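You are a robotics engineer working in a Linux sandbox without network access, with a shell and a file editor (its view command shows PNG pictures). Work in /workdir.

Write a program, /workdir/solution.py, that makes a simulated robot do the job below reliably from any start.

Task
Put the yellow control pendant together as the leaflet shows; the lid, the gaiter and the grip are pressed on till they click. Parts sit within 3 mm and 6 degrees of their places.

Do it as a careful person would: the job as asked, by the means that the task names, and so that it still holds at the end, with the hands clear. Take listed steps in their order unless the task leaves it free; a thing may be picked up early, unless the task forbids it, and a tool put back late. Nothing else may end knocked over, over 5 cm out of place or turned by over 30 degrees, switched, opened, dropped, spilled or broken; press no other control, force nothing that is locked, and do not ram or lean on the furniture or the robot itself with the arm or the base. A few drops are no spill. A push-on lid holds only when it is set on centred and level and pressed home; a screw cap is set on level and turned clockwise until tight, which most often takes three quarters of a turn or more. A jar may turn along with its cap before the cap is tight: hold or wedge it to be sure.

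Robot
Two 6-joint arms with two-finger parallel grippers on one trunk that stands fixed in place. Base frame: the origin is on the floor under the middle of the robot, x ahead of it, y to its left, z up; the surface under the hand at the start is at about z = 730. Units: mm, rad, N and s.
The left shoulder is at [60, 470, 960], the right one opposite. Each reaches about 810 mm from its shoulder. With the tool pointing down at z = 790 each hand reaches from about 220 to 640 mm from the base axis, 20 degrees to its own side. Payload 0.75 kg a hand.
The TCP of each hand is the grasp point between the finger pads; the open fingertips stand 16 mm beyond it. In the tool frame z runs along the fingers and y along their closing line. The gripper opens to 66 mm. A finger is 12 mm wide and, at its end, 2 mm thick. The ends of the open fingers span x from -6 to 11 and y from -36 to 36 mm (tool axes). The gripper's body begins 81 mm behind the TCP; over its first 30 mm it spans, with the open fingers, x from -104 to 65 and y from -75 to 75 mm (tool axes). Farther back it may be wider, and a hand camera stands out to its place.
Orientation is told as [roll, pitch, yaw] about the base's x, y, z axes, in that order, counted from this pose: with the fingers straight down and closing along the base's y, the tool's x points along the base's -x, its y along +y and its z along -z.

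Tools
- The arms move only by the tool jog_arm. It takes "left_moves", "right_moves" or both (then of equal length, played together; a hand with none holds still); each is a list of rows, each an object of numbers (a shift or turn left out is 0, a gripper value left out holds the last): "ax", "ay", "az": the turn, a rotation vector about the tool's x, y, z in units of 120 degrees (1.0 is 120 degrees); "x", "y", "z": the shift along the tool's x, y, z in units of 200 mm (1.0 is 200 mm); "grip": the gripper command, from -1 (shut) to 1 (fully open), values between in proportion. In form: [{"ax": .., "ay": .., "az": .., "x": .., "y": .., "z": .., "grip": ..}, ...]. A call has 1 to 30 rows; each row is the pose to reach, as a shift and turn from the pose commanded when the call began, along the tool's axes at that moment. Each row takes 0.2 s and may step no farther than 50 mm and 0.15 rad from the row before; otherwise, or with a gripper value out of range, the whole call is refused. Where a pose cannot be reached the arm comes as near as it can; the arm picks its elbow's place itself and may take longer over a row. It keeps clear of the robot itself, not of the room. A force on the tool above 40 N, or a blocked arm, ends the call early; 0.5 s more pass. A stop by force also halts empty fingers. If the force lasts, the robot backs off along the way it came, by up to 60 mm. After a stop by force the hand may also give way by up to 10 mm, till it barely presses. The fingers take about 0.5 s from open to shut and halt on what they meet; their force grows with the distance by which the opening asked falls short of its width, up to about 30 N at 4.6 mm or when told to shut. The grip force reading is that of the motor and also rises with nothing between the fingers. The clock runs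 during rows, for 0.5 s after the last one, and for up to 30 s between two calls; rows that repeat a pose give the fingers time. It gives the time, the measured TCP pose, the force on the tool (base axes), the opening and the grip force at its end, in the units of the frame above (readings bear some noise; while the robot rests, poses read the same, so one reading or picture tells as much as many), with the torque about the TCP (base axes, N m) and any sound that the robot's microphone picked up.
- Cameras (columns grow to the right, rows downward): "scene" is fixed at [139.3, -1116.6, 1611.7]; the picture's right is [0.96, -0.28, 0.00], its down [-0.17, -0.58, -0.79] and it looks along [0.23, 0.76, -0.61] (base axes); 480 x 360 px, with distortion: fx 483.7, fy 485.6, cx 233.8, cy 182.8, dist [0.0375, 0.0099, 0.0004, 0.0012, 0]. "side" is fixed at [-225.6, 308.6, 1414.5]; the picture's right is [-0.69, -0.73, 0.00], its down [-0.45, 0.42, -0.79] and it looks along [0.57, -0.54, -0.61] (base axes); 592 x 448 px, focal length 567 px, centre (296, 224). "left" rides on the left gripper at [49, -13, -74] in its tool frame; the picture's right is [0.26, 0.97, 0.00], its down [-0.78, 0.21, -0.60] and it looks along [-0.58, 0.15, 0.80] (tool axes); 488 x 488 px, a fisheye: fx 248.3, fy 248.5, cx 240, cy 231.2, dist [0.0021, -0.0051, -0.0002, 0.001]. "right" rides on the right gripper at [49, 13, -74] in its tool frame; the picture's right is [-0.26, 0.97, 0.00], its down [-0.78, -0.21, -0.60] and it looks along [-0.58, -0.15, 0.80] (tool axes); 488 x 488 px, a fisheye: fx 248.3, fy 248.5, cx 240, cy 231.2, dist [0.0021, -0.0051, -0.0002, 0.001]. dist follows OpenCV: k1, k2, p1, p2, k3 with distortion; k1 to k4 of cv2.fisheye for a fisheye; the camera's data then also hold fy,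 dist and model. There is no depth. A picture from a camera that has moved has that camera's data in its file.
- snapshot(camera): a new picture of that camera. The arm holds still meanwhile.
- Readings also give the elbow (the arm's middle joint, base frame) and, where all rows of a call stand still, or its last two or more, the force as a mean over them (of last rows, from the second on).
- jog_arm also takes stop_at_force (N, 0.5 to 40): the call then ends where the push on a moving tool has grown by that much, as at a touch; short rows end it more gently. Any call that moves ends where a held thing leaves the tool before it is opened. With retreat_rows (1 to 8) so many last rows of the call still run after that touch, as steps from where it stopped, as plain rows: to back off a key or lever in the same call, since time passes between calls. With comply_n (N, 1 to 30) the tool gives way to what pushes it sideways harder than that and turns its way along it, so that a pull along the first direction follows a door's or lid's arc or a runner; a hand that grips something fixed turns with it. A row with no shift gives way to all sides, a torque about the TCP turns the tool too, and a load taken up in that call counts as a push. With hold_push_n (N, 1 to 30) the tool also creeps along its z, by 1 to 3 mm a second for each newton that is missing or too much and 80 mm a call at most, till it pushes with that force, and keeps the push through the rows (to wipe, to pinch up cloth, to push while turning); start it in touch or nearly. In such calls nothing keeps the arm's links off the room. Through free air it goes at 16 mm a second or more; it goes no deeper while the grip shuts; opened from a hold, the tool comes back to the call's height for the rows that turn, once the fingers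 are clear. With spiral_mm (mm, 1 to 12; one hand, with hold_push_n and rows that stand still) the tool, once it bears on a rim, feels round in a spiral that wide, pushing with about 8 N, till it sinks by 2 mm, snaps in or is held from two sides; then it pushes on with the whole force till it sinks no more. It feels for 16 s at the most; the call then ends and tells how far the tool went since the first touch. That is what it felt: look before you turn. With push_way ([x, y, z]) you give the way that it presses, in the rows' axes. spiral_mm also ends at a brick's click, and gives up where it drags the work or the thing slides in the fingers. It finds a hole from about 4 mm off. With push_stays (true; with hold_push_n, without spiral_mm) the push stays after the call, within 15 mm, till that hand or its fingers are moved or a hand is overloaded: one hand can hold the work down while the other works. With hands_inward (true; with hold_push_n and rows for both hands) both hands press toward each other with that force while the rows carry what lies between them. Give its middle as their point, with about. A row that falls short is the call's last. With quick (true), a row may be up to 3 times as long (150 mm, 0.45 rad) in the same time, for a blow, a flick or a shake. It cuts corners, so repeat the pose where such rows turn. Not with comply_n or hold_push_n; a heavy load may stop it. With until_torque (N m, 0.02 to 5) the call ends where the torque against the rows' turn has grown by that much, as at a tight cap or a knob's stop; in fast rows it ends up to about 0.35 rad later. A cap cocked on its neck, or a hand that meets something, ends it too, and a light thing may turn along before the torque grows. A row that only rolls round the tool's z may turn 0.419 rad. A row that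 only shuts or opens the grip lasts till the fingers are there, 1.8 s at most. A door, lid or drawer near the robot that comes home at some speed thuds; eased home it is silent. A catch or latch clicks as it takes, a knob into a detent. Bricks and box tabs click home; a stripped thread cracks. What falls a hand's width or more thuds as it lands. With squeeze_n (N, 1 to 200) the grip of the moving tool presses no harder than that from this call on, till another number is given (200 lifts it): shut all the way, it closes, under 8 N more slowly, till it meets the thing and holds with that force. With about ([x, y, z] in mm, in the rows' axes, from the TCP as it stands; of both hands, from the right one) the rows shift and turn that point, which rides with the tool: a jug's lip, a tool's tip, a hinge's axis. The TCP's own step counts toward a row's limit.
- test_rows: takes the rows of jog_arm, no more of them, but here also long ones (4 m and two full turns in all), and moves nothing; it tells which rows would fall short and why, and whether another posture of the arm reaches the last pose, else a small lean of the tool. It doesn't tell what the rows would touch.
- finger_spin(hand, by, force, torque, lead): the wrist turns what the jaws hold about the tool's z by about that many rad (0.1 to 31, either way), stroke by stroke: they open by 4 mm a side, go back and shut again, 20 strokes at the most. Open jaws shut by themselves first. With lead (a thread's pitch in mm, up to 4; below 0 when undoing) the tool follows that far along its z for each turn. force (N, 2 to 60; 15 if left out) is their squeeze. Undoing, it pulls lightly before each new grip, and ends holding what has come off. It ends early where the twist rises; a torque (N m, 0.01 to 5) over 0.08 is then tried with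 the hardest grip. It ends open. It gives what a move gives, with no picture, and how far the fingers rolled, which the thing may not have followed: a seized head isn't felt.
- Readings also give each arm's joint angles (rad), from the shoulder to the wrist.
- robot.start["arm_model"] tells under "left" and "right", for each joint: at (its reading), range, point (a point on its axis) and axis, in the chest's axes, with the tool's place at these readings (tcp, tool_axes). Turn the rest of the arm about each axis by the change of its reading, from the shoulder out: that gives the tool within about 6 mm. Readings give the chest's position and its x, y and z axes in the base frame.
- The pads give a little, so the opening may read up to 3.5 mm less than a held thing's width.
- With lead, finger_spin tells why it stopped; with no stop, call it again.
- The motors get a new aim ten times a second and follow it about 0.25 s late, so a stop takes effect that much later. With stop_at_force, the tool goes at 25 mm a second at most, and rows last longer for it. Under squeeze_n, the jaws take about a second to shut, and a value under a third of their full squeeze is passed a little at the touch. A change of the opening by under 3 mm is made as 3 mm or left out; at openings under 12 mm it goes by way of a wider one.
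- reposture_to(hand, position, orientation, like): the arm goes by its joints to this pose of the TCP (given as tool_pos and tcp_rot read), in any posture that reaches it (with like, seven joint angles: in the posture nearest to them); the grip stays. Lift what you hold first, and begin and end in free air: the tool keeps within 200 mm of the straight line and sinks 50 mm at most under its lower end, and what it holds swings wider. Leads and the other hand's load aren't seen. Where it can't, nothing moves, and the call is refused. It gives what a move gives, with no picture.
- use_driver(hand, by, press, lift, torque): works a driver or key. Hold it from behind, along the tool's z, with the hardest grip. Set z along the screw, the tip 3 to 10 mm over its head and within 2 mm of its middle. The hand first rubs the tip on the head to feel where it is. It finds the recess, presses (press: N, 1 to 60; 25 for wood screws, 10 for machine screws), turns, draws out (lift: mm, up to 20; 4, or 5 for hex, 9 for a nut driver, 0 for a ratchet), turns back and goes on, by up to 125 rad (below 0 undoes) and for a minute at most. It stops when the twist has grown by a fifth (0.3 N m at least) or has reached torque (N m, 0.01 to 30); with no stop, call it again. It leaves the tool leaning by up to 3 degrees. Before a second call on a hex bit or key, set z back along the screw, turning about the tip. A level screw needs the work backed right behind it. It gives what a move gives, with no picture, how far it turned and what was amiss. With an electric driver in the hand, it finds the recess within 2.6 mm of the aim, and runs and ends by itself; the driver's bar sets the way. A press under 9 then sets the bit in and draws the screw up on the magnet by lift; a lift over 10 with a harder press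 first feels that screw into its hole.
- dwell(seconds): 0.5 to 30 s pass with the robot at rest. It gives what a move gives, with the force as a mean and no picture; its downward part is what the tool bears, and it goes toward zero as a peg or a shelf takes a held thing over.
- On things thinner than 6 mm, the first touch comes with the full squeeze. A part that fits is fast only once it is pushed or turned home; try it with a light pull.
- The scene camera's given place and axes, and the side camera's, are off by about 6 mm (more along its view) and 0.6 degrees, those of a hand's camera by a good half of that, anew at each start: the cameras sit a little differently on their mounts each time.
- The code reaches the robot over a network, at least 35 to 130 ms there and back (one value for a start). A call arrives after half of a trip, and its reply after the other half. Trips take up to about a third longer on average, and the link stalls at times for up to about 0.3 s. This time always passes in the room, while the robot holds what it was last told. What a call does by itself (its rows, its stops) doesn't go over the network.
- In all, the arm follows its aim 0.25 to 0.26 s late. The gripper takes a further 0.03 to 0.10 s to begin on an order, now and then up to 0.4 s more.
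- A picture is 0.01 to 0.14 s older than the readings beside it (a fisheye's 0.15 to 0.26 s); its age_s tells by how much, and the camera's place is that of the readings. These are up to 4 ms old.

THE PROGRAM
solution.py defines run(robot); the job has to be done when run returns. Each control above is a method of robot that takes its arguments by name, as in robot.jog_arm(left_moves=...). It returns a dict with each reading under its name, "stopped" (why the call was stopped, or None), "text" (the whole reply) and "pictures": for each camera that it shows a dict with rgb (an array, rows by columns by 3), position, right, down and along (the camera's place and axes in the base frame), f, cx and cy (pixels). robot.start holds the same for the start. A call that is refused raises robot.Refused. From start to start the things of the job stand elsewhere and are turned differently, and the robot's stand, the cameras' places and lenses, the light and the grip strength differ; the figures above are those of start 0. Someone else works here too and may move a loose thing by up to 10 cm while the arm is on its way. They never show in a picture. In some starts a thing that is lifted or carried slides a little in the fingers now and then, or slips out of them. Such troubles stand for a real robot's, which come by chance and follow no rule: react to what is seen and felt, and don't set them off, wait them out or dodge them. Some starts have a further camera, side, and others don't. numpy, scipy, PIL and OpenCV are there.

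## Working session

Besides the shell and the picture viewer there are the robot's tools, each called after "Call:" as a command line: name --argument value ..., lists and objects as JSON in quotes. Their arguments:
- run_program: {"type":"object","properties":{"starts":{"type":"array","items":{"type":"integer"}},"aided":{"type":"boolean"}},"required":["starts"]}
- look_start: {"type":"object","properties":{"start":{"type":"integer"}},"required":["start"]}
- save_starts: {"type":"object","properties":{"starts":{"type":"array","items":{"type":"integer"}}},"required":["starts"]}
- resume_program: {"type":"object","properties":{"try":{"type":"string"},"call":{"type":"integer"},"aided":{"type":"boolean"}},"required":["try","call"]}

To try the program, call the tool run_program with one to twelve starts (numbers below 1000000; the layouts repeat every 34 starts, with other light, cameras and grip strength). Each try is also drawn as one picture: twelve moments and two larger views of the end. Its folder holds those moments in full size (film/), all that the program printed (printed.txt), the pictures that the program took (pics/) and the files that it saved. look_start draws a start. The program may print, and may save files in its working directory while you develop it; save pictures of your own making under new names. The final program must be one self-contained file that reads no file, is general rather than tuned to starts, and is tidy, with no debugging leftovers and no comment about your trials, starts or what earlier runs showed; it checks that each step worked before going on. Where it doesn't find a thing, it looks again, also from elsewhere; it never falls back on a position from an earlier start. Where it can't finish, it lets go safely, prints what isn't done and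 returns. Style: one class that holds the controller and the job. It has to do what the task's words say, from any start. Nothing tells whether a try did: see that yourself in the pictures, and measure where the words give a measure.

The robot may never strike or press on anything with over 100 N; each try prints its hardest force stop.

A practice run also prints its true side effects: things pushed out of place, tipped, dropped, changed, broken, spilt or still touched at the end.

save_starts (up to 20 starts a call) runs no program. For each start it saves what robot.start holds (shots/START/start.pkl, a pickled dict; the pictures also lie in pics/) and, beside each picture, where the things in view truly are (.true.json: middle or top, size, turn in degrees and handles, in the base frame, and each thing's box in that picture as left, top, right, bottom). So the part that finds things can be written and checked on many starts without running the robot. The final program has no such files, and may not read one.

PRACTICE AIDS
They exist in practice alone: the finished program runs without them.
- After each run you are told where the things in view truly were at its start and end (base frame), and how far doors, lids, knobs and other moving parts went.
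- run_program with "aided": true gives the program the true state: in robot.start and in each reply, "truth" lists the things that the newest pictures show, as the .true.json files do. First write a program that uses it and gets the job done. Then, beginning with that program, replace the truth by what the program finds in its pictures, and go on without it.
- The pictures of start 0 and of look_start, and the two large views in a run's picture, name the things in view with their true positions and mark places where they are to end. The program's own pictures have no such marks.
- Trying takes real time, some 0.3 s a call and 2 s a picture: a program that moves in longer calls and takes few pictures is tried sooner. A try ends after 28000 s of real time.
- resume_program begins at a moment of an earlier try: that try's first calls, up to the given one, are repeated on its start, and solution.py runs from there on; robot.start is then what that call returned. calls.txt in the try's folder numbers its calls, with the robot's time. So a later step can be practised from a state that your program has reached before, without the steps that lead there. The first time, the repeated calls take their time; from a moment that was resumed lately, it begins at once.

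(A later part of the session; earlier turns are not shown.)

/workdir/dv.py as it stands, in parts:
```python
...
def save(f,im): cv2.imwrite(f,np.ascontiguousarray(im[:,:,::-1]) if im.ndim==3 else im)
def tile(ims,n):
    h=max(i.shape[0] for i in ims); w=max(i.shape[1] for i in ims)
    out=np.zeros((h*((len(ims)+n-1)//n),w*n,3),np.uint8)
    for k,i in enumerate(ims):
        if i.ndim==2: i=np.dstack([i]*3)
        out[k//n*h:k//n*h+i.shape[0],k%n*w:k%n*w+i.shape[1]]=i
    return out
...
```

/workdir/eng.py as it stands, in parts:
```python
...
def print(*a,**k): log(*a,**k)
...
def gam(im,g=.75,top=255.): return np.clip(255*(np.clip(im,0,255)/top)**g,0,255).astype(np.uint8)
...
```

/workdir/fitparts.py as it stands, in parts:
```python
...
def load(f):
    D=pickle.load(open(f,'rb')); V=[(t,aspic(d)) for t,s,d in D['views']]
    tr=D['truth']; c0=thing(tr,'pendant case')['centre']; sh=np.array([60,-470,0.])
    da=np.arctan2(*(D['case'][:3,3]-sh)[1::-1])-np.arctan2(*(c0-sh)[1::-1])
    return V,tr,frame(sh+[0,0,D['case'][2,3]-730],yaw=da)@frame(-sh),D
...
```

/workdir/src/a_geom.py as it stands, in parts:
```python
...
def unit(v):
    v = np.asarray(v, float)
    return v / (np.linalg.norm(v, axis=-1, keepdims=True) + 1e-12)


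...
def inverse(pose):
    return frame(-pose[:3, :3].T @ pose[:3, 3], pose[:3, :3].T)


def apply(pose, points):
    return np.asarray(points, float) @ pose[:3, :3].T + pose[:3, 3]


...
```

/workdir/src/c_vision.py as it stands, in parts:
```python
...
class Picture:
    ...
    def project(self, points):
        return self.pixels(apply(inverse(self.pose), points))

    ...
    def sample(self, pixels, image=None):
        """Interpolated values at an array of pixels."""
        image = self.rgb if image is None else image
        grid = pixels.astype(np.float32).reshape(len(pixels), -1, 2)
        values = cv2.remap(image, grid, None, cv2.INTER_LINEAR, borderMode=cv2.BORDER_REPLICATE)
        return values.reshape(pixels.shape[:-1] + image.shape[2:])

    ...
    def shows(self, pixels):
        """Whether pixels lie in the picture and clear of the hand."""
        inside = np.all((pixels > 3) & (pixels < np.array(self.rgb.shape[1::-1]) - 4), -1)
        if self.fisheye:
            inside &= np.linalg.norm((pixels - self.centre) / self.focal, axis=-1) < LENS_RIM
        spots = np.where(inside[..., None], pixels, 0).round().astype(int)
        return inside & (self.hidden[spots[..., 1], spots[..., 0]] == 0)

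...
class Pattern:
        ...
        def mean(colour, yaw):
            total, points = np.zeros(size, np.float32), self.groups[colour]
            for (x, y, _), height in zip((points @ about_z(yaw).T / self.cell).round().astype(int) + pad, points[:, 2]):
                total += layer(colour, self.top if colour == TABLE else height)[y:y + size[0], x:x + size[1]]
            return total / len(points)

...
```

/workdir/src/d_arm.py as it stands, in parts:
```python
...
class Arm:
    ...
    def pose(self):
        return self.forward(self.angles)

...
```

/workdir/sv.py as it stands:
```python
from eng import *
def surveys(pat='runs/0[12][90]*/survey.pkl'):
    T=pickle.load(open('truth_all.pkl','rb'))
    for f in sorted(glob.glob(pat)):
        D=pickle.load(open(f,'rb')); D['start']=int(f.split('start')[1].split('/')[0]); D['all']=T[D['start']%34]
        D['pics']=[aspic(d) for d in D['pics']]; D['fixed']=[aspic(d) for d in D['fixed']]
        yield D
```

View /workdir/v/a.png

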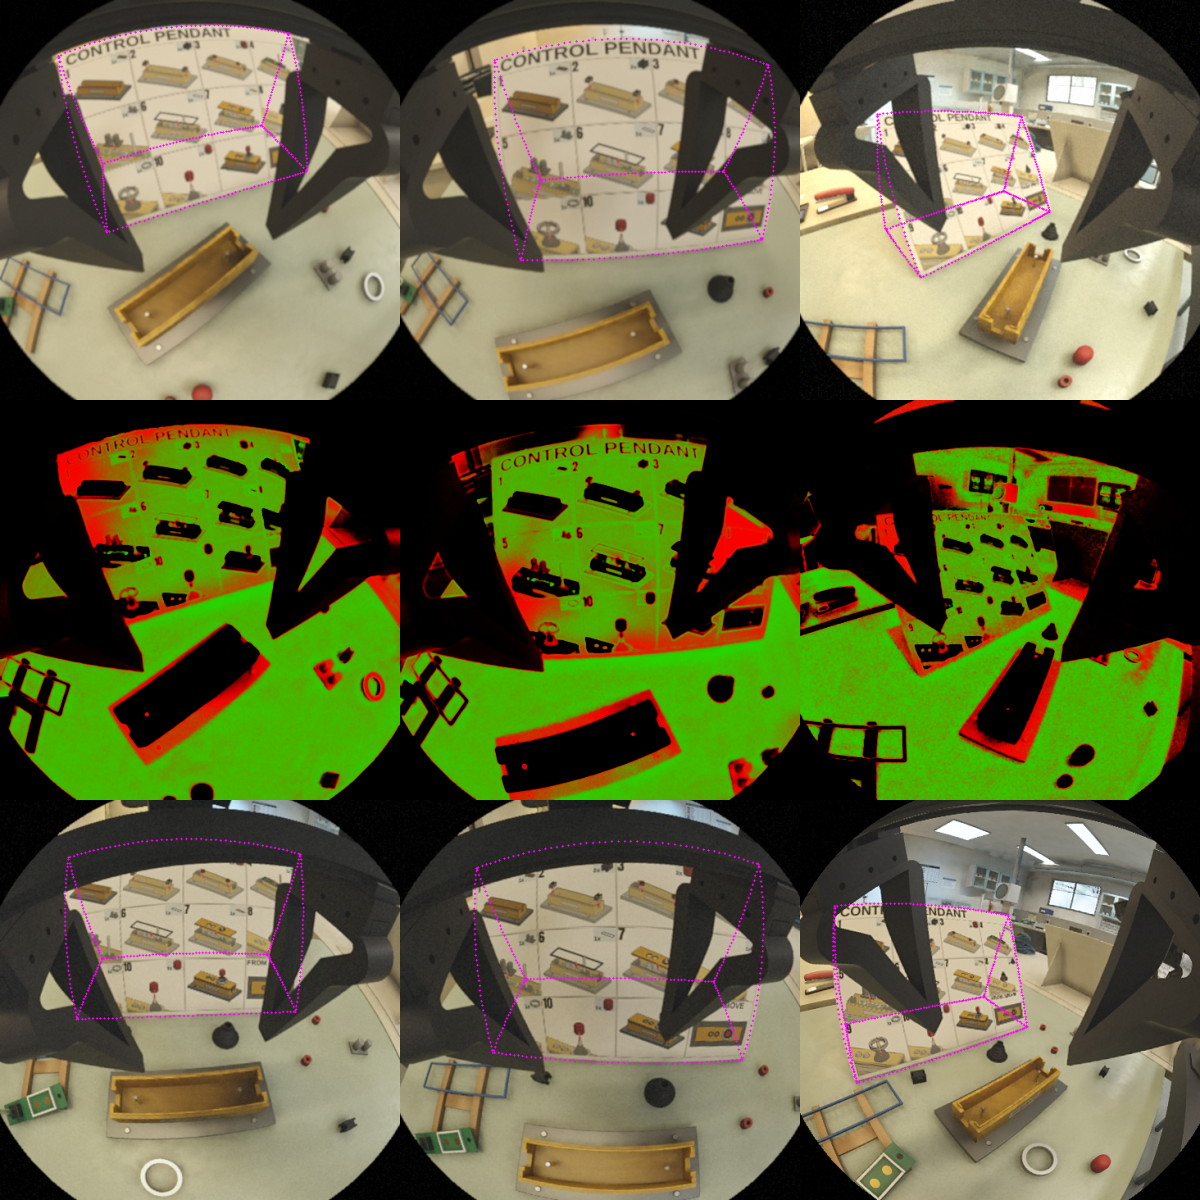

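```bash
cd /workdir; python - <<'E'
from sv import *
POS=pickle.load(open('survey_poses.pkl','rb')); acc=0;n=0;accy=0
U,Z=np.meshgrid(np.arange(-220,220,1.),np.arange(275,-10,-.866)); P=np.stack([U,-96+Z*153/265,Z],-1)
for D in surveys():
    T=[x[1] for x in POS.get(D['start'],[]) if x[0]=='leaflet']
    if not T: continue
    for ip in (2,4,9,10,14):
        p=D['pics'][ip]; u=p.project(apply(T[0],P)); ok=p.shows(u)
        L=p.likeness; y=L[YELLOW]/(L[YELLOW]+L[TABLE]+.01)
        acc=acc+p.sample(u)*ok[...,None]; accy=accy+p.sample(u,y)*ok; n=n+ok
im=gam(acc/(n[...,None]+1e-3)); y=accy/(n+1e-3)
dv.save('v/a.png',dv.tile([im,(y*255).astype(np.uint8)],2))
lab,k=ndimage.label(y>.4)
for i in range(1,k+1):
    m=lab==i
    if m.sum()>60: print(m.sum(),'u %.0f z %.0f'%(U[m].mean(),Z[m].mean()),'u',U[m].min(),U[m].max(),'z %.0f %.0f'%(Z[m].min(),Z[m].max()),y[m].mean().round(2))
E
```

```text
1527 u -153 z 196 u -190.0 -117.0 z 180 214 0.81
1087 u 51 z 197 u 16.0 81.0 z 181 211 0.67
1192 u -51 z 193 u -86.0 -18.0 z 176 208 0.67
721 u 153 z 190 u 118.0 181.0 z 176 201 0.58
991 u 50 z 128 u 18.0 82.0 z 112 141 0.83
186 u -76 z 118 u -85.0 -63.0 z 112 123 0.59
1487 u 140 z 104 u 103.0 183.0 z 89 123 0.69
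362 u -154 z 113 u -179.0 -128.0 z 103 123 0.58
116 u 26 z 115 u 18.0 34.0 z 111 119 0.58
873 u -167 z 100 u -195.0 -118.0 z 88 114 0.65
224 u -36 z 104 u -47.0 -23.0 z 98 110 0.61
165 u 66 z 103 u 54.0 78.0 z 98 108 0.59
111 u -112 z 100 u -120.0 -105.0 z 95 104 0.58
99 u 108 z 98 u 104.0 113.0 z 92 103 0.52
1562 u 50 z 48 u 15.0 85.0 z 30 67 0.79
1236 u 136 z 43 u 112.0 161.0 z 32 53 0.84
489 u 182 z 43 u 171.0 192.0 z 32 53 0.79
1613 u -163 z 27 u -202.0 -115.0 z 11 50 0.66
557 u -86 z 20 u -101.0 -65.0 z 11 32 0.62
```

View /workdir/v/a.png

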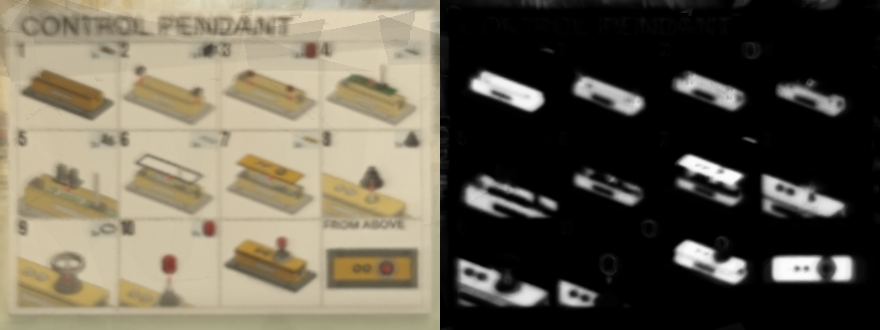

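```bash
cd /workdir; ls runs/020_start34; sed -n 147,175p runs/013_start9/printed.txt | cut -c1-150; python - <<'E'
from sv import *
acc=[0,0];n=[0,0]
U,Z=np.meshgrid(np.arange(-100,100,.4),np.arange(50,8,-.4))
for D in surveys():
    if D['start']==39: continue
    for p in D['pics']:
        for j,k in enumerate((-1,1)):
            P=apply(D['case'],np.stack([U,U*0+27.1*k,Z],-1)); e=apply(inverse(D['case']),p.pose[:3,3]); 
            if unit(e-[0,27*k,28])[1]*k<.35: continue
            u=p.project(P); ok=p.shows(u); acc[j]=acc[j]+p.sample(u)*ok[...,None]; n[j]=n[j]+ok
ims=[gam(a/(m[...,None]+1e-3)) for a,m in zip(acc,n)]
for im in ims:
    for k in range(0,500,25): im[::5,k]=255
    for k in range(0,105,25): im[k,::5]=255
dv.save('v/a.png',dv.up(dv.tile(ims,1),2))
E
```

```text
calls.txt
film
film.png
log.txt
pics
printed.txt
solution.py
survey.pkl
[676.6] hover [-0.01 -0.28 53.61 -5.4   5.54  5.03]
[678.6] down 25 [ 0.93  0.52 25.68 -2.72  2.67  4.75] [-0.1  0.8  1.5] None 13.1
[679.6] down 21 [ 0.42  0.71 21.07 -3.46  4.57  5.08] [0.6 0.8 1.1] None 13.1
[680.8] down 10.5 [ 0.71  0.64 10.52 -2.18  3.07  4.08] [ 0.9 -0.1  1. ] None 13.1
[682.0] down -2 [ 1.27  1.33  1.77 -1.44  2.44  4.8 ] [-0.9 -0.9  7. ] None 13.1
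[683.7] press 5 [-0.02  0.02 -0.52] [-2.09 -2.95 -0.25] [-1.1 -0.6 14.5] 13.1
[685.3] press 10 [-0.22 -0.07 -0.62] [-2.11 -3.96 -0.32] [ 1.4  0.4 18.1] 13.1
   SOUND 377 heard: snap
[686.9] press 15 [-0.81 -0.46 -1.51] [-0.13 -2.98 -0.34] [-0.2 -1.3 19.8] 13.1
[688.5] press 20 [-0.81 -0.36 -1.71] [-0.17 -2.91 -2.35] [ 1.  -0.2 25.6] 13.1
[690.1] press 25 [-1.01 -0.46 -1.81] [-0.18 -2.91 -2.38] [ 0.1  0.2 28.7] 13.1
[691.7] press 30 [-1.21 -0.45 -2.21] [-0.21 -2.91 -2.42] [-0.3  0.3 36.1] 13.1
[693.1] eased [-0.9  -0.29 -1.19] [-1.  -2.4  9.6]
[693.1] pressed [ 0.35  0.98  0.58 -2.73  2.93  5.89]
  fit#47 [693.1] load 0.952 [-0.21 -0.03  0.58 -8.55  3.69 -0.31]
[693.1] end [ 0.48  0.81  1.17 -2.21 -6.36  5.57]
  fit#48 [697.8] work 0.635 [-0.83 -0.12  3.35 -1.91 -2.36 -1.15]
  fit#49 [697.8] placed 0.952 [-0.1  -0.24  0.83  0.03  0.01 -0.  ]
   TRUE stick gaiter [35.06 -0.17 73.  ] yaw -151.0 tilt 1 [785.0, 821.0]
CHECKPOINT 8 call 386
PLAN collar right -0.0857164875491874 Grasp(point=(0, 0, 5.5), heading=0, width=50.5, bite=3.5, cost=0.0, seats=True) 10.000000000000012 None
[697.8] travel right [ 256.11 -299.    780.16] 1 30.0
  fit#50 [705.4] pick collar 0.792 [-0.55 -3.29  0.11 -0.    0.    0.01] 10.0
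[715.4] at grasp [-0.52  1.03  0.35 -0.   -0.   -0.  ] [-1.4 -1.4  0.4]
[718.6] closed 50.2 11.8 [-0.99  1.43 -0.09 -0.01  0.    0.  ] [-0.98 -1.31  2.51]
  fit#51 [720.0] load 0.601 [ 0.42  0.89 -0.04 12.25 -6.22 -2.27]
[720.0] travel right [ 419.1 -160.6  858.3] 2 28.9
  fit#52 [729.4] load 0.538 [  0.2   -0.82  -0.39 -26.25  -3.14  -1.9 ]
  fit#53 [729.4] work 0.531 [-0.37  0.77  3.98 11.35 -5.84  1.87]
```

View /workdir/v/a.png

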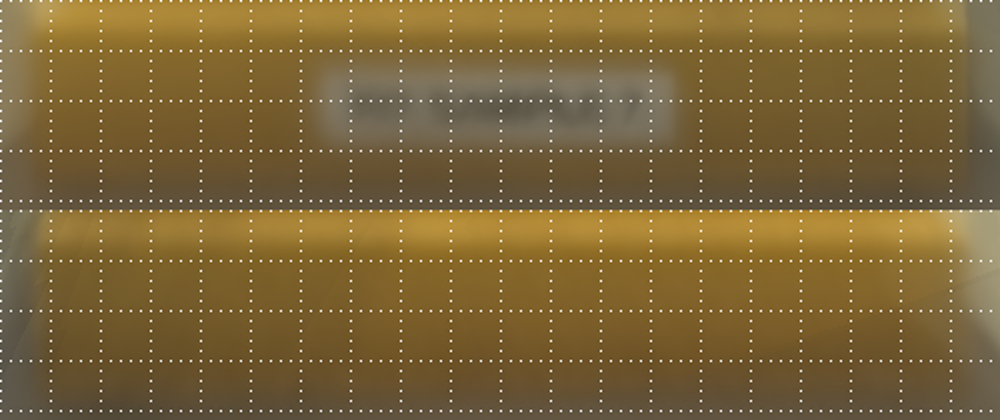

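```bash
cd /workdir; ls; wc -l src/*.py eng.py solution.py
```

```text
__pycache__
base.py
cal_006_start9.pkl
case_fit.pkl
det0.pkl
det1.pkl
dv.py
eng.py
fit_case.py
fit_finger.py
fitparts.py
mos.py
mount9.pkl
old_linkage.py
pics
runs
shots
solution.py
src
src_ctx3
start0
survey_poses.pkl
sv.py
t1.py
t10.py
t11.py
t12.py
t13.py
t14.py
t15.py
t16.py
t2.py
t3.py
t4.py
t5.py
t5b.py
t6.py
t7.py
t8.py
t9.py
tab.py
tab.txt
truth_all.pkl
v
  292 src/a_geom.py
   29 src/b_pal.py
  251 src/c_vision.py
  102 src/d_arm.py
  176 src/e_shapes.py
  231 src/f_ctl.py
   77 src/g_plan.py
  136 src/h_job.py
  160 eng.py
   40 solution.py
 1494 total
```

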